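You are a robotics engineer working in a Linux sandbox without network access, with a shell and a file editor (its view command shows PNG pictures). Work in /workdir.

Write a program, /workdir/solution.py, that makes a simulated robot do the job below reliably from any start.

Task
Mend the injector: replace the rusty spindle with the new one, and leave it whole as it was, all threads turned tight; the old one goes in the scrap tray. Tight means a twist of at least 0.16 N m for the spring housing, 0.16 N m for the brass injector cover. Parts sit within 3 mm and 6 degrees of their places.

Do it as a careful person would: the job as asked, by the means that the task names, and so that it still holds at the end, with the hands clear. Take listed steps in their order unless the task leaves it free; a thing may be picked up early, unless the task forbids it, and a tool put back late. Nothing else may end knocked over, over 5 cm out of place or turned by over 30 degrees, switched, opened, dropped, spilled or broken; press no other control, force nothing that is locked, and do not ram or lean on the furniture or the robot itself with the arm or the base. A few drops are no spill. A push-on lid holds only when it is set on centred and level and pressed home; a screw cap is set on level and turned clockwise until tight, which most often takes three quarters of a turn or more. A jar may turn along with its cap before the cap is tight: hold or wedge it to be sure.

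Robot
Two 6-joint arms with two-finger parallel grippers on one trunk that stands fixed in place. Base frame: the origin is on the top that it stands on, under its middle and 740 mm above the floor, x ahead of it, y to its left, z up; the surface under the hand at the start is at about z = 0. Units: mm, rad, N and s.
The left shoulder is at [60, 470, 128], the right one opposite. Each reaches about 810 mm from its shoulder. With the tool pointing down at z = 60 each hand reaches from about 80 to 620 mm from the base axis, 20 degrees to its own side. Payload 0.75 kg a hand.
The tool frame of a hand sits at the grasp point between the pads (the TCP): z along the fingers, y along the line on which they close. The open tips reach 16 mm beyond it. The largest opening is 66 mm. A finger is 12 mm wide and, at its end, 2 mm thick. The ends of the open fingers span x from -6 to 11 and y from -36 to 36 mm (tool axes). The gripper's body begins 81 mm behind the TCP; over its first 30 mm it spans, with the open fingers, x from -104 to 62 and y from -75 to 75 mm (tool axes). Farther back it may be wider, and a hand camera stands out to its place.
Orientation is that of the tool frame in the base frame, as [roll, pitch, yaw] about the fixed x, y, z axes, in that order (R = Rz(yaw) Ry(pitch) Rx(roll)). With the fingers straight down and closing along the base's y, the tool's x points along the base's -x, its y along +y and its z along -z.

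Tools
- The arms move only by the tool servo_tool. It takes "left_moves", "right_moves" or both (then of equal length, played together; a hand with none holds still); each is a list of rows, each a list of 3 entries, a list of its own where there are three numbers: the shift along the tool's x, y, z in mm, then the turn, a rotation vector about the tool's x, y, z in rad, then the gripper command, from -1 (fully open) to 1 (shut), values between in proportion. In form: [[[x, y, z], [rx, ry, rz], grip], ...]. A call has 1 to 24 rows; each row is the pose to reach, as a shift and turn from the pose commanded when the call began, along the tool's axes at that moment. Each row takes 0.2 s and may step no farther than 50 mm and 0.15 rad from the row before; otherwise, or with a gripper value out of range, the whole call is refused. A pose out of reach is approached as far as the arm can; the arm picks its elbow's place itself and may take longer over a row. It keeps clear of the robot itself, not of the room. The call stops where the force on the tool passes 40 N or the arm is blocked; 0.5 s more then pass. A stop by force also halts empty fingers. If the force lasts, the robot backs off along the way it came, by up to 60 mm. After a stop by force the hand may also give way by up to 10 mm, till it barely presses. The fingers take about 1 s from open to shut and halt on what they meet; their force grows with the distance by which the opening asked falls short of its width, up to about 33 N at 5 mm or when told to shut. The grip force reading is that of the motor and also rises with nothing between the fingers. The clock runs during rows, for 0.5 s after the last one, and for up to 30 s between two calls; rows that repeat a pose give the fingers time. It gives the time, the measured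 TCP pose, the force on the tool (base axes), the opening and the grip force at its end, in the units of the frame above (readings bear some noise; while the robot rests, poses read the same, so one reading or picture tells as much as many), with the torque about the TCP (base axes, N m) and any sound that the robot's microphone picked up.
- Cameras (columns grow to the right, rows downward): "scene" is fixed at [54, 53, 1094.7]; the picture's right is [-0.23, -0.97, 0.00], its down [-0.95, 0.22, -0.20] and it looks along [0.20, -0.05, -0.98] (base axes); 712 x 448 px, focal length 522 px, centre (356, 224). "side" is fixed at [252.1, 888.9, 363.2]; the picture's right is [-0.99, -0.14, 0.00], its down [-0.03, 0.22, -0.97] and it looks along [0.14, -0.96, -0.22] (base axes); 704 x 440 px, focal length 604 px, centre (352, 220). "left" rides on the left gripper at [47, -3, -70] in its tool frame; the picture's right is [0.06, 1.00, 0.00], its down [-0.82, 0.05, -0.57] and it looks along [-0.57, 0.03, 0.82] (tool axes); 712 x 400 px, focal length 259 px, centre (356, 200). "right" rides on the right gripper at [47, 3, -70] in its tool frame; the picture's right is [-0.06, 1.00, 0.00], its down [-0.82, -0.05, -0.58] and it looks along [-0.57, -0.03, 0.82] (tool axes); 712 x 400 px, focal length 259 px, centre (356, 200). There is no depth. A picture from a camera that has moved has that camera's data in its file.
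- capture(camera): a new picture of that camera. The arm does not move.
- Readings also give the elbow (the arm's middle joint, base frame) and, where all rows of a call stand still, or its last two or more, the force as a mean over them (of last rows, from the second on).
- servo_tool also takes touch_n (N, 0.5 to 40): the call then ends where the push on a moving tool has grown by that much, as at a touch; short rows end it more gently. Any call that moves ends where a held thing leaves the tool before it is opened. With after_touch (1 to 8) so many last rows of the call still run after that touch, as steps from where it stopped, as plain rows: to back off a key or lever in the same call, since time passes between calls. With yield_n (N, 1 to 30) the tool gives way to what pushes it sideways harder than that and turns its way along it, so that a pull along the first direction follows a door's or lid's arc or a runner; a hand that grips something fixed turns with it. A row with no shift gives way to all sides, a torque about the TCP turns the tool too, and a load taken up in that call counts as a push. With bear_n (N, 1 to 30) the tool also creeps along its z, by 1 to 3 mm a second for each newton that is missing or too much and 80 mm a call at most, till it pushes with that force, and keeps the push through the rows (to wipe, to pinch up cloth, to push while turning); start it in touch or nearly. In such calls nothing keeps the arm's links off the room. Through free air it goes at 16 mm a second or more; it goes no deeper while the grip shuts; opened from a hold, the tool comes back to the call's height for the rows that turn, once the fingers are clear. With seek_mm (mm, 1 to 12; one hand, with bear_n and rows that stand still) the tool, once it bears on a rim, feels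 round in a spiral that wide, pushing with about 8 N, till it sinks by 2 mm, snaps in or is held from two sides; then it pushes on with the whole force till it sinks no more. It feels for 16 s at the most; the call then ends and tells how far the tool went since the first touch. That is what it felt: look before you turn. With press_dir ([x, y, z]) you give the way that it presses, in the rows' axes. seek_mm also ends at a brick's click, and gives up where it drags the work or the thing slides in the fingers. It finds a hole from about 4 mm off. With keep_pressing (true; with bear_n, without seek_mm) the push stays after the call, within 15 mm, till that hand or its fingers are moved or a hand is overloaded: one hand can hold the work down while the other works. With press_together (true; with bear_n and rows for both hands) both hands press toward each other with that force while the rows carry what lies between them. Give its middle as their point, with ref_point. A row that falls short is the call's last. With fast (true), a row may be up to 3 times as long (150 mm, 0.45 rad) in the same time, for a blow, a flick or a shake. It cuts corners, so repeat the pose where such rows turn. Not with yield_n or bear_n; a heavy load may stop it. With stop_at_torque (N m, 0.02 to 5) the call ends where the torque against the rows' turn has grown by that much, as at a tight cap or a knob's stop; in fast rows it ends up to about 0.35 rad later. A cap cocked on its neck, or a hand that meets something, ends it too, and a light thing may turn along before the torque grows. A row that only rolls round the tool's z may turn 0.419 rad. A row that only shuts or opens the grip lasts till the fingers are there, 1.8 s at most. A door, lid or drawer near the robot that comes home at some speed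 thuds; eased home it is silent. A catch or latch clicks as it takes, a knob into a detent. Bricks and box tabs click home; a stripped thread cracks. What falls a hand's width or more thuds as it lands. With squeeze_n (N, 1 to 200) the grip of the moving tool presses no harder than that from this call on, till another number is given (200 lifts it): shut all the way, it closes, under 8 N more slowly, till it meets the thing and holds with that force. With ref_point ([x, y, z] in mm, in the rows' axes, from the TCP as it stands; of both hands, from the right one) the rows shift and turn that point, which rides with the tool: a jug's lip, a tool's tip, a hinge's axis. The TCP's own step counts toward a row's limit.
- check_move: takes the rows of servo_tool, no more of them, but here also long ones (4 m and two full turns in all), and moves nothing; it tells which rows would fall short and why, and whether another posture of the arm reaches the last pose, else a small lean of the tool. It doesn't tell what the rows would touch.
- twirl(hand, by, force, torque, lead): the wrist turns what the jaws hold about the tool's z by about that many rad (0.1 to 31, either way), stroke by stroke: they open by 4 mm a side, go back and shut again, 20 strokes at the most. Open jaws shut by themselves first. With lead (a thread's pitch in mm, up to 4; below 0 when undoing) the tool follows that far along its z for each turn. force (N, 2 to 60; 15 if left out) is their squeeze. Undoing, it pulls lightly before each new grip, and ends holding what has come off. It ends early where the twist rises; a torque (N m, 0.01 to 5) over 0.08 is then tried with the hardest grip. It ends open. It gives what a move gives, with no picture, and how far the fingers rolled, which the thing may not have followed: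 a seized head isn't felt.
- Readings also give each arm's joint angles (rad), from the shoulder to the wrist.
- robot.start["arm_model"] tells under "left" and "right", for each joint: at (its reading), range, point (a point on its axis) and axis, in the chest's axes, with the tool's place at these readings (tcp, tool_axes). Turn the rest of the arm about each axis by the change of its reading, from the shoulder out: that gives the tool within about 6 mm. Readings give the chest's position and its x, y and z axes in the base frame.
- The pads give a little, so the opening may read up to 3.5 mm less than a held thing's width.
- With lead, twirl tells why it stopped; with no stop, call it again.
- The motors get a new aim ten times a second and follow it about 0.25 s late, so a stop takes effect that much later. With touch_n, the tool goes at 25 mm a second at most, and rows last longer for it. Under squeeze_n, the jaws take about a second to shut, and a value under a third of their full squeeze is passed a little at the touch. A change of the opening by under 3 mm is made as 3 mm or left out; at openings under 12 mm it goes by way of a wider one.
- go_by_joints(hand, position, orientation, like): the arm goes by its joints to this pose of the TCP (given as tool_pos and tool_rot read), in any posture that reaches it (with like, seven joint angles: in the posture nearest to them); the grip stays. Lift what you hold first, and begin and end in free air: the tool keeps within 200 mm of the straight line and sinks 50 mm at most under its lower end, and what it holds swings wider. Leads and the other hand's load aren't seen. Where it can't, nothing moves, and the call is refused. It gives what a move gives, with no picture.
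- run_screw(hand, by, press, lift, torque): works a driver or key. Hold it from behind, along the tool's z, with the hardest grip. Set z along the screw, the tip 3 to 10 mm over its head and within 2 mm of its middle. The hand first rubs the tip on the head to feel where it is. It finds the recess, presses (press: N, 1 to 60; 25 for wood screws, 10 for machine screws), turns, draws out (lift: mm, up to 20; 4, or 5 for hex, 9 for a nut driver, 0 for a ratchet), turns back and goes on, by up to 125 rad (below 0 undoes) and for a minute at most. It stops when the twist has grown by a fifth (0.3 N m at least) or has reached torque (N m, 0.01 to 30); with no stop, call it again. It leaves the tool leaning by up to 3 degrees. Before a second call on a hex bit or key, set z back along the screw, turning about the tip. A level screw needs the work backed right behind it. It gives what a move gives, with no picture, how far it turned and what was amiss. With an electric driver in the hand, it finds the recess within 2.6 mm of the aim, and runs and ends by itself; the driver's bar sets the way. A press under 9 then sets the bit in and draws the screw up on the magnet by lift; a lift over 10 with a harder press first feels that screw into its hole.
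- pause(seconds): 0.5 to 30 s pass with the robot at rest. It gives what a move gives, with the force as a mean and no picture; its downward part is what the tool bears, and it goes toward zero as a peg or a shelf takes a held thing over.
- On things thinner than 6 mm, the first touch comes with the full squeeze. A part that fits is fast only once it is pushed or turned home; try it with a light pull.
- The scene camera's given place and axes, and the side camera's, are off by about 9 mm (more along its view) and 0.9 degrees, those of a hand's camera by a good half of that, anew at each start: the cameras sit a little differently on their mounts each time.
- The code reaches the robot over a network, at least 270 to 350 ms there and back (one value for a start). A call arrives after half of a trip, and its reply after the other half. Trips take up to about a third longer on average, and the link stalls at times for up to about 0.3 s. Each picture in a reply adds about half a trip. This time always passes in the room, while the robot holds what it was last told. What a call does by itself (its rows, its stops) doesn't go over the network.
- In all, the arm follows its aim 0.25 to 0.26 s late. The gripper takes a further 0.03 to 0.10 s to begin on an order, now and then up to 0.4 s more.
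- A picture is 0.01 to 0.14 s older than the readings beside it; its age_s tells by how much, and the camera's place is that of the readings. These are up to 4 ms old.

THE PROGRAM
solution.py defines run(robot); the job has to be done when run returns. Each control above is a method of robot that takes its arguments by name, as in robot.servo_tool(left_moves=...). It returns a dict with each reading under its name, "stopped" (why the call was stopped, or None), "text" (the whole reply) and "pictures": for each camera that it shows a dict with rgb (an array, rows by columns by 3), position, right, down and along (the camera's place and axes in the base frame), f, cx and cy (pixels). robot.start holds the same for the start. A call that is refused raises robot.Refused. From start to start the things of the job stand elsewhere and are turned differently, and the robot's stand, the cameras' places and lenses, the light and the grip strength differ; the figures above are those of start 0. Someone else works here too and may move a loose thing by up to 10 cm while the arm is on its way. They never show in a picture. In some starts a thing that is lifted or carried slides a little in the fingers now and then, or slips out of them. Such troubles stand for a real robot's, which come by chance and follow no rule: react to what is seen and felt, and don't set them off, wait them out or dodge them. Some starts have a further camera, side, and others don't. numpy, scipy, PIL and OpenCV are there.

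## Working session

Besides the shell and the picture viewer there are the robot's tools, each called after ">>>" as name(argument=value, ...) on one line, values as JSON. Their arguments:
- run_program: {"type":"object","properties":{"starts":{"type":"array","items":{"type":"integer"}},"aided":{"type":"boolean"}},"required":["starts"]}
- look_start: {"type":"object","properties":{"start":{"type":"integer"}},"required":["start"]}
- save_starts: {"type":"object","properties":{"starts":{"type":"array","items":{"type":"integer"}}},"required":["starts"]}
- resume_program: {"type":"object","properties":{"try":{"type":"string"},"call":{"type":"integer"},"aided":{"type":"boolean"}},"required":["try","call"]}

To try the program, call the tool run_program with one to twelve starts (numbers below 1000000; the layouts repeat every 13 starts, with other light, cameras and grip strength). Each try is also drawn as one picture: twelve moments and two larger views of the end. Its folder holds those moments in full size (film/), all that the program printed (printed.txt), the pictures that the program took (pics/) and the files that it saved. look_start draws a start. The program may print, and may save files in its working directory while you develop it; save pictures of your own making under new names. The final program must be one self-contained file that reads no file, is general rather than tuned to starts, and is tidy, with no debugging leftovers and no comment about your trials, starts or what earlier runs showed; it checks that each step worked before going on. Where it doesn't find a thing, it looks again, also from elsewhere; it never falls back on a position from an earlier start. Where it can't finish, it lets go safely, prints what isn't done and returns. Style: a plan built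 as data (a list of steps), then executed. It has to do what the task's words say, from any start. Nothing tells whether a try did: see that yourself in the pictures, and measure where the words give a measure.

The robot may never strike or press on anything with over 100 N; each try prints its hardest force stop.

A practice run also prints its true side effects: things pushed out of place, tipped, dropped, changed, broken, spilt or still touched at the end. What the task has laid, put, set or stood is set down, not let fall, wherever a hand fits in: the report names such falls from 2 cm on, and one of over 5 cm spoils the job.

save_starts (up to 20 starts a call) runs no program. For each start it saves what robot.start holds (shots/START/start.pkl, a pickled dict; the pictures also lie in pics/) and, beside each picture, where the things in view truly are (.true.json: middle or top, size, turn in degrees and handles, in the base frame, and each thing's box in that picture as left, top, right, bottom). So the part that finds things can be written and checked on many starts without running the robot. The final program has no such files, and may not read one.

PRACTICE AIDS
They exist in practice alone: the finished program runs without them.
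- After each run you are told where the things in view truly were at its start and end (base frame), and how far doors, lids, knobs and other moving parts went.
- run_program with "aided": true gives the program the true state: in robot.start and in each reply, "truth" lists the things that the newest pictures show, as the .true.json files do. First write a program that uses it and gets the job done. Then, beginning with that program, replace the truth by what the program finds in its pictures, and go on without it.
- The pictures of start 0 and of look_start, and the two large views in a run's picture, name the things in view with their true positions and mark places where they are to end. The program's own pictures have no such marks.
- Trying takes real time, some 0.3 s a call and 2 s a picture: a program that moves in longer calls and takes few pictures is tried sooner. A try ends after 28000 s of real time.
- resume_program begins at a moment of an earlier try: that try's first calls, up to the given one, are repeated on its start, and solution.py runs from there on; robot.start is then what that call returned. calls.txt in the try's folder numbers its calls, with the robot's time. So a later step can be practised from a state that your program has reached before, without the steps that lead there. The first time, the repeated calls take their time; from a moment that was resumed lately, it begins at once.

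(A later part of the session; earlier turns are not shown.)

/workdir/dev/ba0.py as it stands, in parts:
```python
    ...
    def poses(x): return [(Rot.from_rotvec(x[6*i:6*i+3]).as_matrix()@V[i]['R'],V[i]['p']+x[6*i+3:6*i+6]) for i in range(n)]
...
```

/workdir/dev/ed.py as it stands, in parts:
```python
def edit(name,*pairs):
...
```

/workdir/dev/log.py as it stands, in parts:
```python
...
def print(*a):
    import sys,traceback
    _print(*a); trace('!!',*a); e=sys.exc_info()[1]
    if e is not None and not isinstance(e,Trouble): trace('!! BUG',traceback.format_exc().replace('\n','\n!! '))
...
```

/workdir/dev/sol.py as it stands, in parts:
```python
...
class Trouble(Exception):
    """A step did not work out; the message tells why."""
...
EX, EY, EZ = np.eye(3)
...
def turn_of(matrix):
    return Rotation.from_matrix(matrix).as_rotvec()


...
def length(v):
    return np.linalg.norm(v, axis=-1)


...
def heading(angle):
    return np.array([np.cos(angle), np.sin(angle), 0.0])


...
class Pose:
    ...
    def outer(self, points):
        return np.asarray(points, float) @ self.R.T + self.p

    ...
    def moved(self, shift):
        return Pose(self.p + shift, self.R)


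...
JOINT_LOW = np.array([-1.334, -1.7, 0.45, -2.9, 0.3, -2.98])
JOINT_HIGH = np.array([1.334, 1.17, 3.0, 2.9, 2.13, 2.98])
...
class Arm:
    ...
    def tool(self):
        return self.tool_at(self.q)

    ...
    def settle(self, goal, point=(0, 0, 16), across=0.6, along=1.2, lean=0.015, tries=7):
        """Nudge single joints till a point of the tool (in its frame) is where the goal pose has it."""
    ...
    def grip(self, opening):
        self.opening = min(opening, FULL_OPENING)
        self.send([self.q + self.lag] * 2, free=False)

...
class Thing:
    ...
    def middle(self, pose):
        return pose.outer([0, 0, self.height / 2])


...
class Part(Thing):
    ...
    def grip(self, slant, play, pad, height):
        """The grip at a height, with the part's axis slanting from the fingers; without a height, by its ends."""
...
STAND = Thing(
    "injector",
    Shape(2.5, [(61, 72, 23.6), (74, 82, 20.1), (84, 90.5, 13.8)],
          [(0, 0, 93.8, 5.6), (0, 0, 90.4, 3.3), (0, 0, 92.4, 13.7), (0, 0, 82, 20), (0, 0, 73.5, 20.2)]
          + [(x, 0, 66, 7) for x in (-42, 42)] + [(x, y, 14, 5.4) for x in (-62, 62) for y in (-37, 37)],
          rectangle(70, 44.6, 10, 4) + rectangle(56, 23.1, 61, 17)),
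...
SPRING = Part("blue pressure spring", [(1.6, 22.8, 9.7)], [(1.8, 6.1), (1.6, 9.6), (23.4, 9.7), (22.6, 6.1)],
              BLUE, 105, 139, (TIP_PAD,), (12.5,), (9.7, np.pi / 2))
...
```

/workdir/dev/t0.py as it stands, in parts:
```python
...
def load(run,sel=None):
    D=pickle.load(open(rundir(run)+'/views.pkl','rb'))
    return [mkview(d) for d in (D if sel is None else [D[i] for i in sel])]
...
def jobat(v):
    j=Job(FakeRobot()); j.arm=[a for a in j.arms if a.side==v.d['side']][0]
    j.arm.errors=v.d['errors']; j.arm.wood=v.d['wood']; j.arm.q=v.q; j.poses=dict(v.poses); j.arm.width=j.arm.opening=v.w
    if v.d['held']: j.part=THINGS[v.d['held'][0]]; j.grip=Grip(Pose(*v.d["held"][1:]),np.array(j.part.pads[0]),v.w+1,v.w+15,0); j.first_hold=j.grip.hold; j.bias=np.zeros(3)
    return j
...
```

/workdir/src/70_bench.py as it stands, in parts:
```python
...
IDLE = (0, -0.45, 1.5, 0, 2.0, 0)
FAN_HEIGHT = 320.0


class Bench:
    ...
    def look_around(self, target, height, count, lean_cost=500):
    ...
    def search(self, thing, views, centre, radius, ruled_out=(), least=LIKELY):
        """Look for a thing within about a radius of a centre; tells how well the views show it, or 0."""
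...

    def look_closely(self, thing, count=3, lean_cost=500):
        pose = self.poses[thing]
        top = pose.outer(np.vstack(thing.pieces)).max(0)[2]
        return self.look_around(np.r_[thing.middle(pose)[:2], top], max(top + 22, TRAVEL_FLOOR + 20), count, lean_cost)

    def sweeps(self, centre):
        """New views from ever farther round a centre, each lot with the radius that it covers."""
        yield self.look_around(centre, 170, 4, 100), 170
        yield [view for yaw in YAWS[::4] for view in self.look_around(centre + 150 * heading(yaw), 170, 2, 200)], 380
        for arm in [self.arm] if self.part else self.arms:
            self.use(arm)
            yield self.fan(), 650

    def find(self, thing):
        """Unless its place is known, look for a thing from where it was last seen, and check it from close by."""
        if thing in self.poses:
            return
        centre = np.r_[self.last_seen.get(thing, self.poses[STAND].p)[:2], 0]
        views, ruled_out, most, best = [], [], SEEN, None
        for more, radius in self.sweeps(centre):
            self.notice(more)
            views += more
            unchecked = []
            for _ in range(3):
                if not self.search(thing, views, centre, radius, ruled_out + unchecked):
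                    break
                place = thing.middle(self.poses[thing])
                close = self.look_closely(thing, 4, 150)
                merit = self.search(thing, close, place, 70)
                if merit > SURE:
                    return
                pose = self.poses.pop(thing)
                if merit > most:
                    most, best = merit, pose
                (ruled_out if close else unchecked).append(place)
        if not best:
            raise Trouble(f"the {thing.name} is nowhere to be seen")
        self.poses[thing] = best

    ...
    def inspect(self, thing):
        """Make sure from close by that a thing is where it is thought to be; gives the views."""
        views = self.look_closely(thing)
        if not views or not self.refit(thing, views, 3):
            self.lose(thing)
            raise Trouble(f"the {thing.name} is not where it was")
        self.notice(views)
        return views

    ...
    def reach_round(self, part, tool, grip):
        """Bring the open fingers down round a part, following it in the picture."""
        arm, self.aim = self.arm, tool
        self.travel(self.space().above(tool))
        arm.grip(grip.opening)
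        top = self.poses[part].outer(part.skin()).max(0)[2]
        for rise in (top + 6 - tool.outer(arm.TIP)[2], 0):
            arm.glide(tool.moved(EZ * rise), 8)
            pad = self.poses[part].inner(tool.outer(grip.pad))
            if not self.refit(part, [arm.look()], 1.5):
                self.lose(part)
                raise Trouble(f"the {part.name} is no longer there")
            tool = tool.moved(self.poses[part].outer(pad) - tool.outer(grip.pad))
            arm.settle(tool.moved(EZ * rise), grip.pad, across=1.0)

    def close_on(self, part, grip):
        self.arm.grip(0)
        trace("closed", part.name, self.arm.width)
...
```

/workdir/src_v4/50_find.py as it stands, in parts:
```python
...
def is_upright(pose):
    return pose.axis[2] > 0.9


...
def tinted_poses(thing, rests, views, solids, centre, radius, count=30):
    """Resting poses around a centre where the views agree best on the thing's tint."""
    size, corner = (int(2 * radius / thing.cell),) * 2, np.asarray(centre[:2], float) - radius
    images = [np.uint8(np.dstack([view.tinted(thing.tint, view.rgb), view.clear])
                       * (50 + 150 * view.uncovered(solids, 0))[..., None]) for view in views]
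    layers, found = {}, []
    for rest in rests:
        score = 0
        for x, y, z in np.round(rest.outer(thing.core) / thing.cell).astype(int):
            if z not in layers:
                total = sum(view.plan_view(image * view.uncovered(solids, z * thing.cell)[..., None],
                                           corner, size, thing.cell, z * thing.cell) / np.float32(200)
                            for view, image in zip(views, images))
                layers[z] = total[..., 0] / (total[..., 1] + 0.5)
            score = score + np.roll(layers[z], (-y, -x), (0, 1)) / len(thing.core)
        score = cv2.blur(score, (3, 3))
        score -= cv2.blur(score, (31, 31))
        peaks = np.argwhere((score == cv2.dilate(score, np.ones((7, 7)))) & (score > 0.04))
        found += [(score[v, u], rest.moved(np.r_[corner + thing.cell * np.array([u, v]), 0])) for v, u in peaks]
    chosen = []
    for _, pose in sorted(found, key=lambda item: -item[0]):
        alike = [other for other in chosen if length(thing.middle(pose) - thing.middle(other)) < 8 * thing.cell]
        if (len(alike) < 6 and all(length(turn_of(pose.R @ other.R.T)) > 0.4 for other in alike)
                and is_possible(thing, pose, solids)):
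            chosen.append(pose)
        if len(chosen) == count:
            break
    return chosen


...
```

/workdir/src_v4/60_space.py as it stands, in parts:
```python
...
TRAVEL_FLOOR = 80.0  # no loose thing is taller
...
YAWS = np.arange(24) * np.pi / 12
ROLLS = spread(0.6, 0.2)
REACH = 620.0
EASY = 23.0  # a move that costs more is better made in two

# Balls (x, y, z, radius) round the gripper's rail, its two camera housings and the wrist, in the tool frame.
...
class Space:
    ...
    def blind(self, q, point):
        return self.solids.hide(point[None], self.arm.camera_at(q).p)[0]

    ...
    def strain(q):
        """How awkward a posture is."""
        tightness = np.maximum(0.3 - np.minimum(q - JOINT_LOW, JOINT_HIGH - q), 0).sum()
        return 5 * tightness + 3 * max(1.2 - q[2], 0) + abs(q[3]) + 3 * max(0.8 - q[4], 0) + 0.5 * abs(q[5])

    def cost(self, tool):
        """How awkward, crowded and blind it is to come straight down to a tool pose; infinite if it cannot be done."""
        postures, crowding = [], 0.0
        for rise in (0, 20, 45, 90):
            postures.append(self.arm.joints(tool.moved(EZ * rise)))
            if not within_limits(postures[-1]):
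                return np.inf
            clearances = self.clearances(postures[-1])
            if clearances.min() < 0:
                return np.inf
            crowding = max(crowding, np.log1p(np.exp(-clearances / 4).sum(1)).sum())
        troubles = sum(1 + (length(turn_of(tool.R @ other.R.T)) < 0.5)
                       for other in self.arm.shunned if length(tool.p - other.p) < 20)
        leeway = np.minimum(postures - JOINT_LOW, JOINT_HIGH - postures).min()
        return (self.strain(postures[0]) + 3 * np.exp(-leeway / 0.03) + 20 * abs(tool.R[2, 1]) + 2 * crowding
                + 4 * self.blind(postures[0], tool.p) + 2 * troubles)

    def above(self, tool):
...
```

View /workdir/runs/027_start61/film.png

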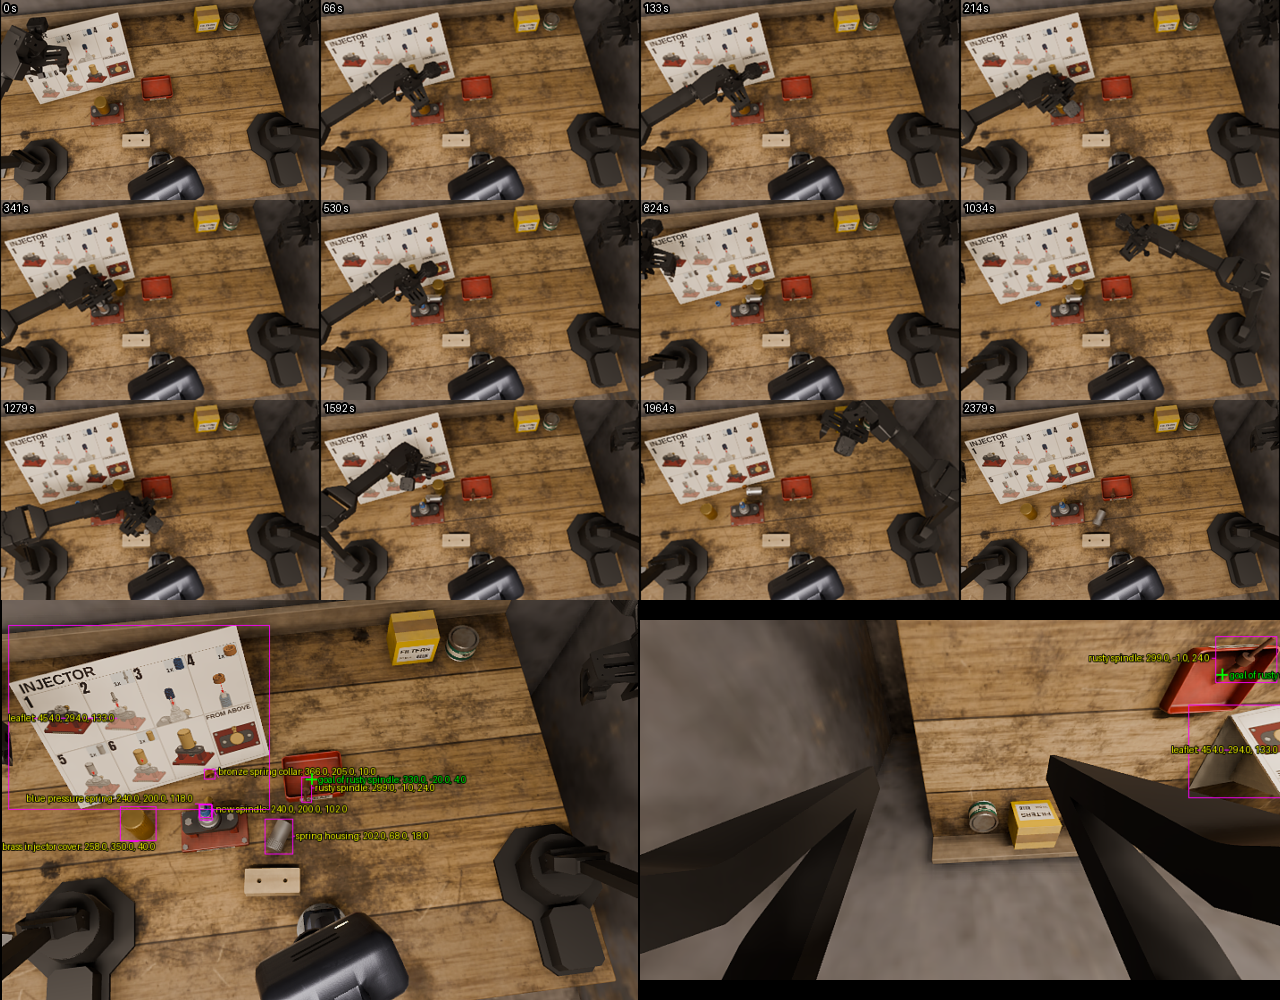

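```bash
cd /workdir/dev; cat ed.py; cat > e_tmp.py <<'EOF'
from ed import edit
edit('50_find.py',
"""        alike = [other for other in chosen if length(thing.middle(pose) - thing.middle(other)) < 8 * thing.cell]
""",
"""        alike = [other for other in chosen if is_upright(other) == is_upright(pose)
                 and length(thing.middle(pose) - thing.middle(other)) < 8 * thing.cell]
""")
edit('60_space.py',
"""        troubles = sum(1 + (length(turn_of(tool.R @ other.R.T)) < 0.5)
                       for other in self.arm.shunned if length(tool.p - other.p) < 20)
        leeway = np.minimum(postures - JOINT_LOW, JOINT_HIGH - postures).min()
        return (self.strain(postures[0]) + 3 * np.exp(-leeway / 0.03) + 20 * abs(tool.R[2, 1]) + 2 * crowding
                + 4 * self.blind(postures[0], tool.p) + 2 * troubles)
""",
"""        troubles = [length(turn_of(tool.R @ other.R.T)) < 0.5
                    for other in self.arm.shunned if length(tool.p - other.p) < 20]
        leeway = np.minimum(postures - JOINT_LOW, JOINT_HIGH - postures).min()
        huddle = max(OWN_BASE - length((tool.outer((0, 0, -70)) - self.arm.shoulder)[:2]), 0)
        return (self.strain(postures[0]) + 3 * np.exp(-leeway / 0.03) + 20 * abs(tool.R[2, 1]) + 2 * crowding
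                + 4 * self.blind(postures[0], tool.p) + 0.8 * huddle + 2 * len(troubles) + 4 * sum(troubles) ** 2)
""",
"REACH = 620.0\n", "REACH = 620.0\nOWN_BASE = 182.0  # nearer to its base the robot may refuse to bring the hand\n")
edit('70_bench.py',
"""    def look_closely(self, thing, count=3, lean_cost=500):
        pose = self.poses[thing]
        top = pose.outer(np.vstack(thing.pieces)).max(0)[2]
        return self.look_around(np.r_[thing.middle(pose)[:2], top], max(top + 22, TRAVEL_FLOOR + 20), count, lean_cost)
""",
"""    def look_closely(self, thing, pose, height=TRAVEL_FLOOR + 20, count=3, lean_cost=500):
        top = pose.outer(np.vstack(thing.pieces)).max(0)[2]
        return self.look_around(np.r_[thing.middle(pose)[:2], top], max(top + 22, height), count, lean_cost)
""",
"self.look_around(centre, 170, 4, 100), 170", "self.look_around(centre, SEARCH_HEIGHT, 4, 100), 170",
"""        yield [view for yaw in YAWS[::4] for view in self.look_around(centre + 150 * heading(yaw), 170, 2, 200)], 380
""",
"""        yield [view for yaw in YAWS[::4]
               for view in self.look_around(centre + 150 * heading(yaw), SEARCH_HEIGHT, 2, 200)], 380
""",
"""                place = thing.middle(self.poses[thing])
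                close = self.look_closely(thing, 4, 150)
                merit = self.search(thing, close, place, 70)
""",
"""                guess = self.poses.pop(thing)
                place = thing.middle(guess)
                nearby = length(place - centre) < 250
                close = self.look_closely(thing, guess, TRAVEL_FLOOR + 20 if nearby else SEARCH_HEIGHT, 4, 150)
                self.poses[thing] = guess
                merit = self.search(thing, close, place, 70)
""",
"                if merit > most:\n", "                if merit > most and nearby:\n",
"        views = self.look_closely(thing)\n", "        views = self.look_closely(thing, self.poses[thing])\n",
"FAN_HEIGHT = 320.0\n", "FAN_HEIGHT = 320.0\nSEARCH_HEIGHT = 170.0  # clear of whatever else stands on the bench\n",
"""            arm.settle(tool.moved(EZ * rise), grip.pad, across=1.0)
""",
"""            arm.settle(tool.moved(EZ * rise), grip.pad, across=1.0)
        if length(arm.tool.outer(grip.pad) - tool.outer(grip.pad)) > 5:
            raise Trouble(f"the fingers cannot get round the {part.name}")
""")
EOF
python3 e_tmp.py && ./build.sh log.py && cat > t29.py <<'EOF'
from t0 import *
V=load('027_start59',range(99,107)); j=jobat(V[0])
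for v in V: v.arm=j.arm
print(j.search(SPRING,V[:4],j.poses[STAND].p*0+[373,462,0],170), j.poses[SPRING].axis)
print(j.search(SPRING,V[4:],SPRING.middle(j.poses[SPRING]),70), j.poses[SPRING].axis)
EOF
python3 t29.py; grep -n "settle(" ../src/*.py
```

```text
def edit(name,*pairs):
    p='/workdir/src/'+name; s=open(p).read()
    for a,b in zip(pairs[::2],pairs[1::2]):
        if isinstance(a,tuple):
            i=s.index(a[0]); j=s.index(a[1],i+1) if a[1] else len(s); s=s[:i]+b+s[j:]
        else:
            assert s.count(a)==1,(s.count(a),a); s=s.replace(a,b)
    open(p,'w').write(s)
search blue pressure spring [([362.0, 410.0, 12.0], 0.52, 0.5), ([362.0, 411.0, 12.0], 0.52, 0.5), ([362.0, 411.0, 13.0], 0.8, 0.77)]
0.765492864184302 [0. 0. 1.]
search blue pressure spring [([361.0, 413.0, 10.0], 0.39, 0.37), ([362.0, 411.0, 13.0], 0.85, 0.81), ([362.0, 411.0, 13.0], 0.85, 0.81)]
0.8113606385039397 [0. 0. 1.]
../src/30_arm.py:183:    def settle(self, goal, point=(0, 0, 16), across=0.6, along=1.2, lean=0.015, tries=7):
../src/70_bench.py:277:            arm.settle(tool.moved(EZ * rise), grip.pad, across=1.0)
../src/70_bench.py:339:        arm.settle(self.tool_for(goal.moved(10 * EZ)), self.grip.hold.p, across=2.0, along=2.0)
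../src/80_job.py:206:        arm.settle(at(part.mouth + 3), self.grip.hold.p)
../src/80_job.py:216:            arm.settle(at(height), self.grip.hold.p, across=0.6 if last and part.threaded else 1.4, along=4.0, lean=0.03, tries=3)
```

>>> run_program(starts=[65,66,67,68,69,70,71,72,73], aided=true)

```text
start 65: the program ran to its end; ended at 1392 s after 625 calls; force stops 0; side effects: none; picture: runs/029_start65/film.png
truly, at the start (base frame, mm): new spindle middle [286.0, 129.0, 38.0], turned 158.0 degrees; brass injector cover middle [340.0, 200.0, 114.0], turned -90.0 degrees; scrap tray top [430.0, -20.0, 4.0], turned -90.0 degrees
truly, at the end (base frame, mm): new spindle middle [340.0, 200.0, 102.0], turned 98.0 degrees; brass injector cover middle [340.0, 200.0, 114.0], turned -68.0 degrees; rusty spindle middle [435.0, -16.0, 14.0], turned -26.0 degrees; scrap tray top [430.0, -20.0, 4.0], turned -90.0 degrees; steel wear strip middle [163.0, 680.0, 6.0], turned -102.0 degrees
The injector is mended.

start 66: the program ran to its end; ended at 1358 s after 634 calls; force stops 0; side effects: none; picture: runs/029_start66/film.png
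truly, at the start (base frame, mm): new spindle middle [268.0, 126.0, 38.0], turned -62.0 degrees; brass injector cover middle [240.0, 200.0, 114.0], turned -90.0 degrees; scrap tray top [330.0, -20.0, 4.0], turned -90.0 degrees; leaflet middle [450.0, 304.0, 133.0], turned -76.0 degrees; wax tin middle [627.0, -411.0, 23.0], turned -83.0 degrees
truly, at the end (base frame, mm): new spindle middle [240.0, 200.0, 102.0], turned -46.0 degrees; brass injector cover middle [240.0, 200.0, 114.0], turned -73.0 degrees; rusty spindle middle [331.0, -13.0, 14.0], turned -31.0 degrees; scrap tray top [330.0, -20.0, 4.0], turned -90.0 degrees; leaflet middle [450.0, 304.0, 133.0], turned -76.0 degrees
The injector is mended.

start 67: the program ran to its end; ended at 1776 s after 784 calls; force stops 0; side effects: none; picture: runs/029_start67/film.png
truly, at the start (base frame, mm): new spindle middle [109.0, 123.0, 38.0], turned 124.0 degrees; brass injector cover middle [140.0, 200.0, 114.0], turned -90.0 degrees; scrap tray top [230.0, -20.0, 4.0], turned -90.0 degrees; leaflet middle [436.0, 284.0, 133.0], turned -82.0 degrees; wax tin middle [527.0, -411.0, 23.0], turned -83.0 degrees; carton middle [540.0, -290.0, 45.0], turned -90.0 degrees
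truly, at the end (base frame, mm): new spindle middle [140.0, 200.0, 102.0], turned 138.0 degrees; spring housing middle [140.0, 200.0, 116.0], turned -80.0 degrees; brass injector cover middle [159.0, 365.0, 23.0], turned -25.0 degrees; rusty spindle middle [240.0, -17.0, 14.0], turned 169.0 degrees; scrap tray top [230.0, -20.0, 4.0], turned -90.0 degrees; wax tin middle [527.0, -411.0, 23.0], turned -83.0 degrees; leaflet middle [454.0, 287.0, 133.0], turned -85.0 degrees; carton middle [540.0, -290.0, 45.0], turned -90.0 degrees
Trouble in the step 'fit the cover': the left arm was stopped: stopped in row 5 (left hand): the held thing left the tool; the commanded pose is now the measured one
Trouble in the step 'fit the cover': the left arm fell short
Trouble in the step 'fit the cover': the left arm fell short
Trouble in the step 'fit the cover': the left arm fell short
Trouble in the step 'fit the cover': the left arm fell short
Trouble in the step 'fit the cover': the left arm fell short
Trouble in the step 'fit the cover': the left arm fell short
Trouble in the step 'fit the cover': the fingers cannot get round the brass injector cover
Trouble in the step 'fit the cover': the left arm fell short
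Trouble in the step 'fit the cover': there is no clear way for the left arm
Not done: fit the cover; tighten the cover

start 68: the program ran to its end; ended at 1274 s after 640 calls; force stops 0; side effects: none; picture: runs/029_start68/film.png
truly, at the start (base frame, mm): new spindle middle [156.0, 72.0, 38.0], turned 33.0 degrees; brass injector cover middle [140.0, 150.0, 114.0], turned -90.0 degrees; scrap tray top [230.0, -70.0, 4.0], turned -90.0 degrees; leaflet middle [386.0, 277.0, 133.0], turned -105.0 degrees; wax tin middle [527.0, -461.0, 23.0], turned -83.0 degrees; carton middle [540.0, -340.0, 45.0], turned -90.0 degrees
truly, at the end (base frame, mm): new spindle middle [140.0, 150.0, 102.0], turned 9.0 degrees; brass injector cover middle [140.0, 150.0, 114.0], turned -125.0 degrees; rusty spindle middle [230.0, -64.0, 14.0], turned 174.0 degrees; scrap tray top [230.0, -70.0, 4.0], turned -90.0 degrees; leaflet middle [386.0, 277.0, 133.0], turned -105.0 degrees; wax tin middle [527.0, -461.0, 23.0], turned -83.0 degrees; carton middle [540.0, -340.0, 45.0], turned -90.0 degrees
The injector is mended.

start 69: the program ran to its end; ended at 1471 s after 675 calls; force stops 3, the hardest at 45 N; side effects: none; picture: runs/029_start69/film.png
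truly, at the start (base frame, mm): new spindle middle [142.0, 124.0, 38.0], turned -27.0 degrees; brass injector cover middle [140.0, 200.0, 114.0], turned -90.0 degrees; scrap tray top [230.0, -20.0, 4.0], turned -90.0 degrees; leaflet middle [320.0, 292.0, 133.0], turned -78.0 degrees; wax tin middle [527.0, -411.0, 23.0], turned -83.0 degrees; carton middle [540.0, -290.0, 45.0], turned -90.0 degrees
truly, at the end (base frame, mm): new spindle middle [140.0, 200.0, 102.0], turned -42.0 degrees; brass injector cover middle [140.0, 200.0, 114.0], turned -90.0 degrees; rusty spindle middle [236.0, -18.0, 14.0], turned 104.0 degrees; scrap tray top [230.0, -20.0, 4.0], turned -90.0 degrees; leaflet middle [320.0, 292.0, 133.0], turned -78.0 degrees; wax tin middle [527.0, -411.0, 23.0], turned -83.0 degrees; carton middle [540.0, -290.0, 45.0], turned -90.0 degrees
Trouble in the step 'set the collar aside': the left arm was stopped: stopped in row 8 (left hand): the force on the tool passed its limit at 40 N (the readings are from after the stop); the commanded pose is now the measured one
Trouble in the step 'set the collar aside': the left arm was stopped: stopped in row 8 (left hand): the force on the tool passed its limit at 41 N (the readings are from after the stop); the commanded pose is now the measured one
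Trouble in the step 'set the collar aside': the left arm was stopped: stopped in row 7 (left hand): the force on the tool passed its limit at 45 N (the readings are from after the stop); the commanded pose is now the measured one
The injector is mended.

start 70: the program ran to its end; ended at 1352 s after 647 calls; force stops 0; side effects: none; picture: runs/029_start70/film.png
truly, at the start (base frame, mm): new spindle middle [173.0, 71.0, 38.0], turned -168.0 degrees; brass injector cover middle [240.0, 200.0, 114.0], turned -90.0 degrees; scrap tray top [330.0, -20.0, 4.0], turned -90.0 degrees; leaflet middle [478.0, 310.0, 133.0], turned -77.0 degrees; spindle block middle [144.0, 61.0, 15.0], turned -68.0 degrees; wax tin middle [627.0, -411.0, 23.0], turned -83.0 degrees
truly, at the end (base frame, mm): new spindle middle [240.0, 200.0, 102.0], turned -109.0 degrees; brass injector cover middle [240.0, 200.0, 114.0], turned -67.0 degrees; rusty spindle middle [332.0, -17.0, 14.0], turned -26.0 degrees; scrap tray top [330.0, -20.0, 4.0], turned -90.0 degrees; leaflet middle [478.0, 310.0, 133.0], turned -77.0 degrees; wax tin middle [627.0, -411.0, 23.0], turned -83.0 degrees
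The injector is mended.

start 71: the program ran to its end; ended at 1460 s after 662 calls; force stops 0; side effects: none; picture: runs/029_start71/film.png
truly, at the start (base frame, mm): new spindle middle [96.0, -139.0, 10.0], turned 114.0 degrees; brass injector cover middle [240.0, 200.0, 114.0], turned -90.0 degrees; scrap tray top [315.0, 52.0, 4.0], turned 72.0 degrees; leaflet middle [552.0, 183.0, 133.0], turned -85.0 degrees; scrap tray middle [315.0, 52.0, 14.0], turned 72.0 degrees
truly, at the end (base frame, mm): new spindle middle [240.0, 200.0, 102.0], turned -131.0 degrees; brass injector cover middle [240.0, 200.0, 114.0], turned -58.0 degrees; rusty spindle middle [310.0, 57.0, 14.0], turned -24.0 degrees; scrap tray top [315.0, 52.0, 4.0], turned 72.0 degrees
The injector is mended.

start 72: the program ran to its end; ended at 1342 s after 646 calls; force stops 0; side effects: none; picture: runs/029_start72/film.png
truly, at the start (base frame, mm): new spindle middle [191.0, 186.0, 38.0], turned 100.0 degrees; brass injector cover middle [140.0, 200.0, 114.0], turned -90.0 degrees; scrap tray top [230.0, -20.0, 4.0], turned -90.0 degrees; leaflet middle [470.0, 165.0, 133.0], turned -87.0 degrees; wax tin middle [527.0, -411.0, 23.0], turned -83.0 degrees; carton middle [540.0, -290.0, 45.0], turned -90.0 degrees
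truly, at the end (base frame, mm): brass injector cover middle [140.0, 200.0, 114.0], turned -72.0 degrees; rusty spindle middle [237.0, -17.0, 14.0], turned 166.0 degrees; scrap tray top [230.0, -20.0, 4.0], turned -90.0 degrees; wax tin middle [527.0, -411.0, 23.0], turned -83.0 degrees; carton middle [540.0, -290.0, 45.0], turned -90.0 degrees
The injector is mended.

start 73: the program ran to its end; ended at 1351 s after 632 calls; force stops 0; side effects: none; picture: runs/029_start73/film.png
truly, at the start (base frame, mm): new spindle middle [134.0, 44.0, 38.0], turned 53.0 degrees; brass injector cover middle [190.0, 200.0, 114.0], turned -90.0 degrees; scrap tray top [280.0, -20.0, 4.0], turned -90.0 degrees; leaflet middle [408.0, 287.0, 133.0], turned -95.0 degrees; wax tin middle [577.0, -411.0, 23.0], turned -83.0 degrees; carton middle [576.0, 730.0, 23.0], turned -85.0 degrees; carton middle [590.0, -290.0, 45.0], turned -90.0 degrees
truly, at the end (base frame, mm): new spindle middle [190.0, 200.0, 102.0], turned 130.0 degrees; brass injector cover middle [190.0, 200.0, 114.0], turned -53.0 degrees; rusty spindle middle [281.0, -13.0, 14.0], turned -172.0 degrees; scrap tray top [280.0, -20.0, 4.0], turned -90.0 degrees; leaflet middle [408.0, 287.0, 133.0], turned -95.0 degrees; wax tin middle [577.0, -411.0, 23.0], turned -83.0 degrees; carton middle [590.0, -290.0, 45.0], turned -90.0 degrees
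The injector is mended.
```

>>> run_program(starts=[74,75,76,77,78,79,80,81,82], aided=true)

```text
start 74: the program ran to its end; ended at 1363 s after 634 calls; force stops 0; side effects: none; picture: runs/030_start74/film.png
truly, at the start (base frame, mm): new spindle middle [134.0, 45.0, 38.0], turned -152.0 degrees; brass injector cover middle [240.0, 200.0, 114.0], turned -90.0 degrees; scrap tray top [330.0, -20.0, 4.0], turned -90.0 degrees; leaflet middle [454.0, 294.0, 133.0], turned -79.0 degrees; wax tin middle [627.0, -411.0, 23.0], turned -83.0 degrees
truly, at the end (base frame, mm): new spindle middle [240.0, 200.0, 102.0], turned -76.0 degrees; brass injector cover middle [240.0, 200.0, 114.0], turned -61.0 degrees; rusty spindle middle [325.0, -14.0, 14.0], turned -143.0 degrees; scrap tray top [330.0, -20.0, 4.0], turned -90.0 degrees; leaflet middle [454.0, 294.0, 133.0], turned -79.0 degrees; wax tin middle [627.0, -411.0, 23.0], turned -83.0 degrees
The injector is mended.

start 75: the program ran to its end; ended at 1379 s after 622 calls; force stops 0; side effects: none; picture: runs/030_start75/film.png
truly, at the start (base frame, mm): new spindle middle [184.0, 276.0, 38.0], turned 72.0 degrees; brass injector cover middle [190.0, 200.0, 114.0], turned -90.0 degrees; scrap tray top [280.0, -20.0, 4.0], turned -90.0 degrees; leaflet middle [531.0, 187.0, 133.0], turned -83.0 degrees; wax tin middle [577.0, -411.0, 23.0], turned -83.0 degrees; carton middle [590.0, -290.0, 45.0], turned -90.0 degrees
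truly, at the end (base frame, mm): new spindle middle [190.0, 200.0, 102.0], turned 89.0 degrees; brass injector cover middle [190.0, 200.0, 114.0], turned -58.0 degrees; rusty spindle middle [287.0, -17.0, 14.0], turned -165.0 degrees; scrap tray top [280.0, -20.0, 4.0], turned -90.0 degrees; wax tin middle [577.0, -411.0, 23.0], turned -83.0 degrees; carton middle [590.0, -290.0, 45.0], turned -90.0 degrees
The injector is mended.

start 76: the program ran to its end; ended at 1382 s after 640 calls; force stops 0; side effects: none; picture: runs/030_start76/film.png
truly, at the start (base frame, mm): new spindle middle [242.0, 69.0, 10.0], turned 172.0 degrees; brass injector cover middle [240.0, 200.0, 114.0], turned -90.0 degrees; scrap tray top [330.0, -20.0, 4.0], turned -90.0 degrees; leaflet middle [465.0, 301.0, 133.0], turned -83.0 degrees; steel wear strip middle [63.0, 680.0, 6.0], turned -102.0 degrees; wax tin middle [627.0, -411.0, 23.0], turned -83.0 degrees
truly, at the end (base frame, mm): new spindle middle [240.0, 200.0, 102.0], turned 27.0 degrees; brass injector cover middle [240.0, 200.0, 114.0], turned -64.0 degrees; rusty spindle middle [333.0, -16.0, 14.0], turned -155.0 degrees; scrap tray top [330.0, -20.0, 4.0], turned -90.0 degrees; leaflet middle [465.0, 301.0, 133.0], turned -83.0 degrees; wax tin middle [627.0, -411.0, 23.0], turned -83.0 degrees
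The injector is mended.

start 77: the program ran to its end; ended at 1487 s after 708 calls; force stops 0; side effects: none; picture: runs/030_start77/film.png
truly, at the start (base frame, mm): new spindle middle [146.0, 56.0, 10.0], turned -104.0 degrees; brass injector cover middle [340.0, 200.0, 114.0], turned -90.0 degrees; scrap tray top [430.0, -20.0, 4.0], turned -90.0 degrees; spindle block middle [244.0, 43.0, 15.0], turned -102.0 degrees; leaflet middle [633.0, 289.0, 133.0], turned -74.0 degrees
truly, at the end (base frame, mm): new spindle middle [340.0, 200.0, 102.0], turned -33.0 degrees; brass injector cover middle [340.0, 200.0, 114.0], turned -60.0 degrees; rusty spindle middle [427.0, -13.0, 14.0], turned -5.0 degrees; scrap tray top [430.0, -20.0, 4.0], turned -90.0 degrees; steel wear strip middle [163.0, 680.0, 6.0], turned -102.0 degrees
The injector is mended.

start 78: the program ran to its end; ended at 1408 s after 646 calls; force stops 0; side effects: none; picture: runs/030_start78/film.png
truly, at the start (base frame, mm): new spindle middle [286.0, 129.0, 38.0], turned 158.0 degrees; brass injector cover middle [340.0, 200.0, 114.0], turned -90.0 degrees; scrap tray top [430.0, -20.0, 4.0], turned -90.0 degrees; leaflet middle [664.0, 179.0, 133.0], turned -107.0 degrees; spindle block middle [310.0, 0.0, 15.0], turned -90.0 degrees; scrap tray middle [430.0, -20.0, 14.0], turned -90.0 degrees
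truly, at the end (base frame, mm): new spindle middle [340.0, 200.0, 102.0], turned 99.0 degrees; brass injector cover middle [340.0, 200.0, 114.0], turned -81.0 degrees; rusty spindle middle [433.0, -13.0, 14.0], turned -26.0 degrees; scrap tray top [430.0, -20.0, 4.0], turned -90.0 degrees; steel wear strip middle [163.0, 680.0, 6.0], turned -102.0 degrees
The injector is mended.

start 79: the program ran to its end; ended at 1590 s after 722 calls; force stops 0; side effects: none; picture: runs/030_start79/film.png
truly, at the start (base frame, mm): new spindle middle [268.0, 126.0, 38.0], turned -62.0 degrees; brass injector cover middle [240.0, 200.0, 114.0], turned -90.0 degrees; scrap tray top [330.0, -20.0, 4.0], turned -90.0 degrees; leaflet middle [450.0, 304.0, 133.0], turned -76.0 degrees; wax tin middle [627.0, -411.0, 23.0], turned -83.0 degrees
truly, at the end (base frame, mm): new spindle middle [240.0, 200.0, 102.0], turned 104.0 degrees; brass injector cover middle [240.0, 200.0, 114.0], turned -56.0 degrees; rusty spindle middle [327.0, -16.0, 14.0], turned -29.0 degrees; scrap tray top [330.0, -20.0, 4.0], turned -90.0 degrees; leaflet middle [450.0, 304.0, 133.0], turned -76.0 degrees
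Trouble in the step 'fit the new spindle': the left arm was stopped: stopped in row 11 (left hand): the held thing left the tool; the commanded pose is now the measured one
Trouble in the step 'fit the spring': the blue pressure spring is no longer there
The injector is mended.

start 80: the program ran to its end; ended at 1306 s after 617 calls; force stops 0; side effects: none; picture: runs/030_start80/film.png
truly, at the start (base frame, mm): new spindle middle [109.0, 123.0, 38.0], turned 124.0 degrees; brass injector cover middle [140.0, 200.0, 114.0], turned -90.0 degrees; scrap tray top [230.0, -20.0, 4.0], turned -90.0 degrees; leaflet middle [436.0, 284.0, 133.0], turned -82.0 degrees; wax tin middle [527.0, -411.0, 23.0], turned -83.0 degrees; carton middle [540.0, -290.0, 45.0], turned -90.0 degrees
truly, at the end (base frame, mm): new spindle middle [140.0, 200.0, 102.0], turned 138.0 degrees; brass injector cover middle [140.0, 200.0, 114.0], turned -65.0 degrees; rusty spindle middle [235.0, -19.0, 14.0], turned -84.0 degrees; scrap tray top [230.0, -20.0, 4.0], turned -90.0 degrees; wax tin middle [527.0, -411.0, 23.0], turned -83.0 degrees; leaflet middle [436.0, 284.0, 133.0], turned -82.0 degrees; carton middle [540.0, -290.0, 45.0], turned -90.0 degrees
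The injector is mended.

start 81: the program ran to its end; ended at 1309 s after 671 calls; force stops 0; side effects: none; picture: runs/030_start81/film.png
truly, at the start (base frame, mm): new spindle middle [156.0, 72.0, 38.0], turned 33.0 degrees; brass injector cover middle [140.0, 150.0, 114.0], turned -90.0 degrees; scrap tray top [230.0, -70.0, 4.0], turned -90.0 degrees; leaflet middle [386.0, 277.0, 133.0], turned -105.0 degrees; wax tin middle [527.0, -461.0, 23.0], turned -83.0 degrees; carton middle [540.0, -340.0, 45.0], turned -90.0 degrees
truly, at the end (base frame, mm): new spindle middle [140.0, 150.0, 102.0], turned 19.0 degrees; brass injector cover middle [140.0, 150.0, 114.0], turned -141.0 degrees; rusty spindle middle [229.0, -62.0, 14.0], turned 177.0 degrees; scrap tray top [230.0, -70.0, 4.0], turned -90.0 degrees; leaflet middle [386.0, 277.0, 133.0], turned -105.0 degrees; wax tin middle [527.0, -461.0, 23.0], turned -83.0 degrees; carton middle [540.0, -340.0, 45.0], turned -90.0 degrees
Trouble in the step 'fit the spring housing': the spring housing cannot be lined up with its seat
The injector is mended.

start 82: the program ran to its end; ended at 1372 s after 644 calls; force stops 0; side effects: none; picture: runs/030_start82/film.png
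truly, at the start (base frame, mm): new spindle middle [142.0, 124.0, 38.0], turned -27.0 degrees; brass injector cover middle [140.0, 200.0, 114.0], turned -90.0 degrees; scrap tray top [230.0, -20.0, 4.0], turned -90.0 degrees; leaflet middle [320.0, 292.0, 133.0], turned -78.0 degrees; wax tin middle [527.0, -411.0, 23.0], turned -83.0 degrees; carton middle [540.0, -290.0, 45.0], turned -90.0 degrees
truly, at the end (base frame, mm): new spindle middle [140.0, 200.0, 102.0], turned -28.0 degrees; brass injector cover middle [140.0, 200.0, 114.0], turned -60.0 degrees; rusty spindle middle [237.0, -21.0, 14.0], turned 103.0 degrees; scrap tray top [230.0, -20.0, 4.0], turned -90.0 degrees; leaflet middle [320.0, 292.0, 133.0], turned -78.0 degrees; wax tin middle [527.0, -411.0, 23.0], turned -83.0 degrees; carton middle [540.0, -290.0, 45.0], turned -90.0 degrees
The injector is mended.
```

```bash
cd /workdir; f(){ grep -v "^notice" | cut -c1-230 | tr '\n' '\a' | sed 's/\a   \[view/ [v/g' | tr '\a' '\n'; }; sed -n '/== fit the cover 0/,$p' runs/029_start67/log.txt | f; echo; sed -n '/== set the collar aside 0/,/== set the spring aside/p' runs/029_start69/log.txt | f
```

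```text
== fit the cover 0 1139.40 [v 133] [v 134] [v 135]
refit brass injector cover [274.66 263.49   0.24] [-0.18 -0.11  0.38] 0.67 688
  way left 0.25 0.06 [-0.77 -0.04  2.19 -0.04  1.02  0.02] [v 136]
refit brass injector cover [274.94 263.67   0.07] [ 0.28  0.18 -0.18] 0.74 229 [v 137]
refit brass injector cover [275.29 263.47  -0.06] [ 0.34 -0.2  -0.13] 0.73 229
closed brass injector cover 46.60 | true [128.  59.  40.] tilt 0 [v 138]
measure brass injector cover [-0.88  1.28 63.99] [-0.3  -0.24 -0.  ] [0.75, 0.75, 0.75, 0.75, 0.75, 0.75] 158
bias brass injector cover [-0.04  0.    0.08] [-1.   0.2 -0.4] [v 139]
measure brass injector cover [-0.85  0.91 63.93] [ 0.29 -0.11  0.  ] [0.78, 0.78, 0.78, 0.78, 0.78, 0.78] 158
   ~moved 1180.60 leaflet [436.0, 284.0, 133.0] -> [454.0, 287.0, 133.0] 0 tool [246.47 251.29 209.69]
   ~reply 1180.60 stopped in row 5 (left hand): the held thing left the tool; the commanded pose is now the measured one ['heard: thud', 'stopped in row 5 (left hand): the held thing left the tool; the commanded pose is now the me
!! Trouble in the step 'fit the cover': the left arm was stopped: stopped in row 5 (left hand): the held thing left the tool; the commanded pose is now the measured one
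== fit the cover 1 1180.60 [v 140] [v 141] [v 142] [v 143]
search brass injector cover [([167.0, 368.0, 23.0], 0.7, 0.65), ([167.0, 367.0, 24.0], 0.63, 0.58), ([167.0, 368.0, 24.0], 0.68, 0.64)]
knurl 0.09 0.01 [v 144] [v 145] [v 146] [v 147]
search brass injector cover [([167.0, 367.0, 24.0], 0.63, 0.6), ([167.0, 368.0, 24.0], 0.65, 0.62), ([167.0, 368.0, 24.0], 0.65, 0.62)]
knurl 0.25 0.02
relay brass injector cover left [276.91 133.47   0.  ] [0. 0. 1.] 54.60 [v 148] [v 149] [v 150]
refit brass injector cover [154.59 329.8   23.18] [ 0.42 -0.55  0.04] 0.67 592
  way left 7.04 40.08 [ 0.13  0.07  2.63 -0.65  1.26 -0.85] [v 151]
refit brass injector cover [154.11 330.55  23.13] [-0.48  0.75 -0.05] 0.59 168
!! Trouble in the step 'fit the cover': the left arm fell short
== fit the cover 2 1291.20
relay brass injector cover left [276.91 163.47   0.  ] [0. 0. 1.] 57.24 [v 152] [v 153] [v 154]
refit brass injector cover [154.4  329.9   23.22] [ 0.29 -0.65  0.1 ] 0.69 592
  way left 17.21 31.02 [-0.11 -0.1   2.59 -0.5   1.22  1.97] [v 155]
refit brass injector cover [154.64 331.39  23.15] [ 0.25  1.49 -0.07] 0.68 203
!! Trouble in the step 'fit the cover': the left arm fell short
== fit the cover 3 1352.40
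relay brass injector cover left [276.91 133.47   0.  ] [0. 0. 1.] 59.46 [v 156] [v 157] [v 158]
refit brass injector cover [154.44 329.75  23.39] [-0.2  -1.64  0.24] 0.69 597
  way left 19.82 32.54 [ 0.1  -0.01  2.58 -0.52  1.27 -0.97] [v 159]
refit brass injector cover [153.89 330.76  23.36] [-0.55  1.01 -0.02] 0.64 194
!! Trouble in the step 'fit the cover': the left arm fell short
== fit the cover 4 1412.70
relay brass injector cover left [276.91 163.47   0.  ] [0. 0. 1.] 63.29 [v 160] [v 161] [v 162]
refit brass injector cover [154.16 329.8   23.23] [ 0.27 -0.96 -0.13] 0.66 593
  way left 7.04 48.06 [ 0.12  0.07  2.63 -0.65  1.26 -0.84] [v 163]
refit brass injector cover [153.63 330.79  23.18] [-0.53  1.   -0.05] 0.64 183
!! Trouble in the step 'fit the cover': the left arm fell short
== fit the cover 5 1482.30
relay brass injector cover left [276.91 163.47   0.  ] [0. 0. 1.] 65.42 [v 164] [v 165] [v 166]
refit brass injector cover [153.96 329.95  23.53] [ 0.33 -0.84  0.35] 0.69 593
  way left 17.21 38.86 [-0.11 -0.1   2.59 -0.5   1.22  1.97] [v 167]
refit brass injector cover [154.06 331.87  23.42] [ 0.09  1.93 -0.11] 0.68 204
!! Trouble in the step 'fit the cover': the left arm fell short
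== fit the cover 6 1544.10
relay brass injector cover left [276.91 193.47   0.  ] [0. 0. 1.] 62.87 [v 168] [v 169] [v 170]
refit brass injector cover [153.78 329.82  23.43] [-0.27 -2.06  0.01] 0.68 596
  way left 18.02 41.37 [ 0.38  0.28  2.57 -0.66  1.41  2.52] [v 171]
refit brass injector cover [154.85 332.59  23.37] [ 1.07  2.77 -0.07] 0.57 180
!! Trouble in the step 'fit the cover': the left arm fell short
== fit the cover 7 1608.20
relay brass injector cover left [266.91 113.47   0.  ] [0. 0. 1.] 64.56 [v 172] [v 173]
refit brass injector cover [153.71 329.85  23.89] [-1.14 -2.74  0.52] 0.70 415
  way left 20.58 33.50 [-0.36  0.01  2.45 -0.28  1.31 -1.53] [v 174]
refit brass injector cover [153.26 329.93  23.86] [-0.46  0.08 -0.03] 0.77 143 [v 175]
refit brass injector cover [153.1  330.09  23.84] [-0.16  0.16 -0.02] 0.76 148
!! Trouble in the step 'fit the cover': the fingers cannot get round the brass injector cover
== fit the cover 8 1662.20
relay brass injector cover left [276.91 133.47   0.  ] [0. 0. 1.] 68.41 [v 176] [v 177] [v 178]
refit brass injector cover [148.37 331.9   23.03] [-4.73  1.81 -0.81] 0.66 595
  way left 18.16 40.66 [ 0.17  0.09  2.56 -0.54  1.33 -0.82] [v 179]
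refit brass injector cover [148.14 333.02  23.  ] [-0.23  1.12 -0.03] 0.55 219
!! Trouble in the step 'fit the cover': the left arm fell short
== fit the cover 9 1728.20
relay brass injector cover left [276.91 193.47   0.  ] [0. 0. 1.] 70.98 [v 180] [v 181] [v 182]
refit brass injector cover [148.39 332.17  23.78] [ 0.26 -0.85  0.78] 0.64 547
  way left 18.02 48.21 [ 0.33  0.31  2.53 -0.63  1.44  2.53]
!! Trouble in the step 'fit the cover': there is no clear way for the left arm
== put down what the hand holds 0 1764.20
== withdraw the hand 0 1767.30
!! Not done: fit the cover; tighten the cover
end 1775.50 829.96 cpu 196.31 MB 325

== set the collar aside 0 385.90 [v 40] [v 41] [v 42]
refit bronze spring collar [137.22 201.85 130.37] [-0.24  0.54  0.37] 0.78 465
  way left 0.25 5.07 [-1.29 -0.22  2.08 -0.    1.26 -0.  ] [v 43]
refit bronze spring collar [137.61 201.47 130.28] [ 0.38 -0.38 -0.09] 0.84 155 [v 44]
refit bronze spring collar [137.63 201.65 130.19] [ 0.02  0.18 -0.09] 0.87 155
closed bronze spring collar 19.50 | true [  1.   0. 136.] tilt 0 [v 45]
measure bronze spring collar [ 0.85  1.39 19.44] [-0.34 -1.59 -0.  ] [0.85, 0.85, 0.85, 0.8, 0.85, 0.68] 120
bias bronze spring collar [-1.02  0.05  1.97] [-2.72  1.14  1.06] [v 46]
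measure bronze spring collar [ 2.54  1.46 16.55] [-0.73  1.22 -0.03] [0.77, 0.77, 0.78, 0.74, 0.77, 0.77] 119 [v 47]
measure bronze spring collar [ 2.63  1.   16.35] [ 0.59  0.47 -0.01] [0.78, 0.78, 0.78, 0.78, 0.78, 0.78] 114
   ~reply 445.80 stopped in row 8 (left hand): the force on the tool passed its limit at 40 N (the readings are from after the stop); the commanded pose is now the measured one ['stops so far: 1, the hardest at 40 N', 'stopped in 
!! Trouble in the step 'set the collar aside': the left arm was stopped: stopped in row 8 (left hand): the force on the tool passed its limit at 40 N (the readings are from after the stop); the commanded pose is now the measured o
== set the collar aside 1 445.80 [v 48]
measure bronze spring collar [ 3.42  0.99 14.62] [-0.14  1.86 -0.02] [0.71, 0.71, 0.71, 0.72, 0.72, 0.71] 110
   ~reply 462.30 stopped in row 8 (left hand): the force on the tool passed its limit at 41 N (the readings are from after the stop); the commanded pose is now the measured one ['stops so far: 2, the hardest at 41 N', 'stopped in 
!! Trouble in the step 'set the collar aside': the left arm was stopped: stopped in row 8 (left hand): the force on the tool passed its limit at 41 N (the readings are from after the stop); the commanded pose is now the measured o
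== set the collar aside 2 462.30 [v 49]
measure bronze spring collar [ 2.61  1.44 16.19] [-1.07 -1.21  0.05] [0.82, 0.82, 0.82, 0.81, 0.81, 0.81] 117
   ~reply 479.50 stopped in row 7 (left hand): the force on the tool passed its limit at 45 N (the readings are from after the stop); the commanded pose is now the measured one ['stops so far: 3, the hardest at 45 N', 'stopped in 
!! Trouble in the step 'set the collar aside': the left arm was stopped: stopped in row 7 (left hand): the force on the tool passed its limit at 45 N (the readings are from after the stop); the commanded pose is now the measured o
== set the collar aside 3 479.50 [v 50]
measure bronze spring collar [ 3.29  1.06 15.2 ] [ 2.17  4.29 -0.08] [0.7, 0.65, 0.66, 0.65, 0.7, 0.68] 113
down bronze spring collar [0.32 1.43 2.34] | true [ 20. 122.   6.] tilt 5
   ~moved 503.20 bronze spring collar [160.0, 322.0, 6.0] -> [158.0, 327.0, 10.0] 5 tool [153.37 326.52  21.89]
   ~moved 504.70 bronze spring collar [158.0, 327.0, 10.0] -> [157.0, 326.0, 6.0] 0 tool [154.47 325.73  22.58] [v 51]
refit bronze spring collar [154.8  327.31  -0.04] [-3.33  5.18 -0.04] 0.85 156
== set the spring aside 0 508.60
```

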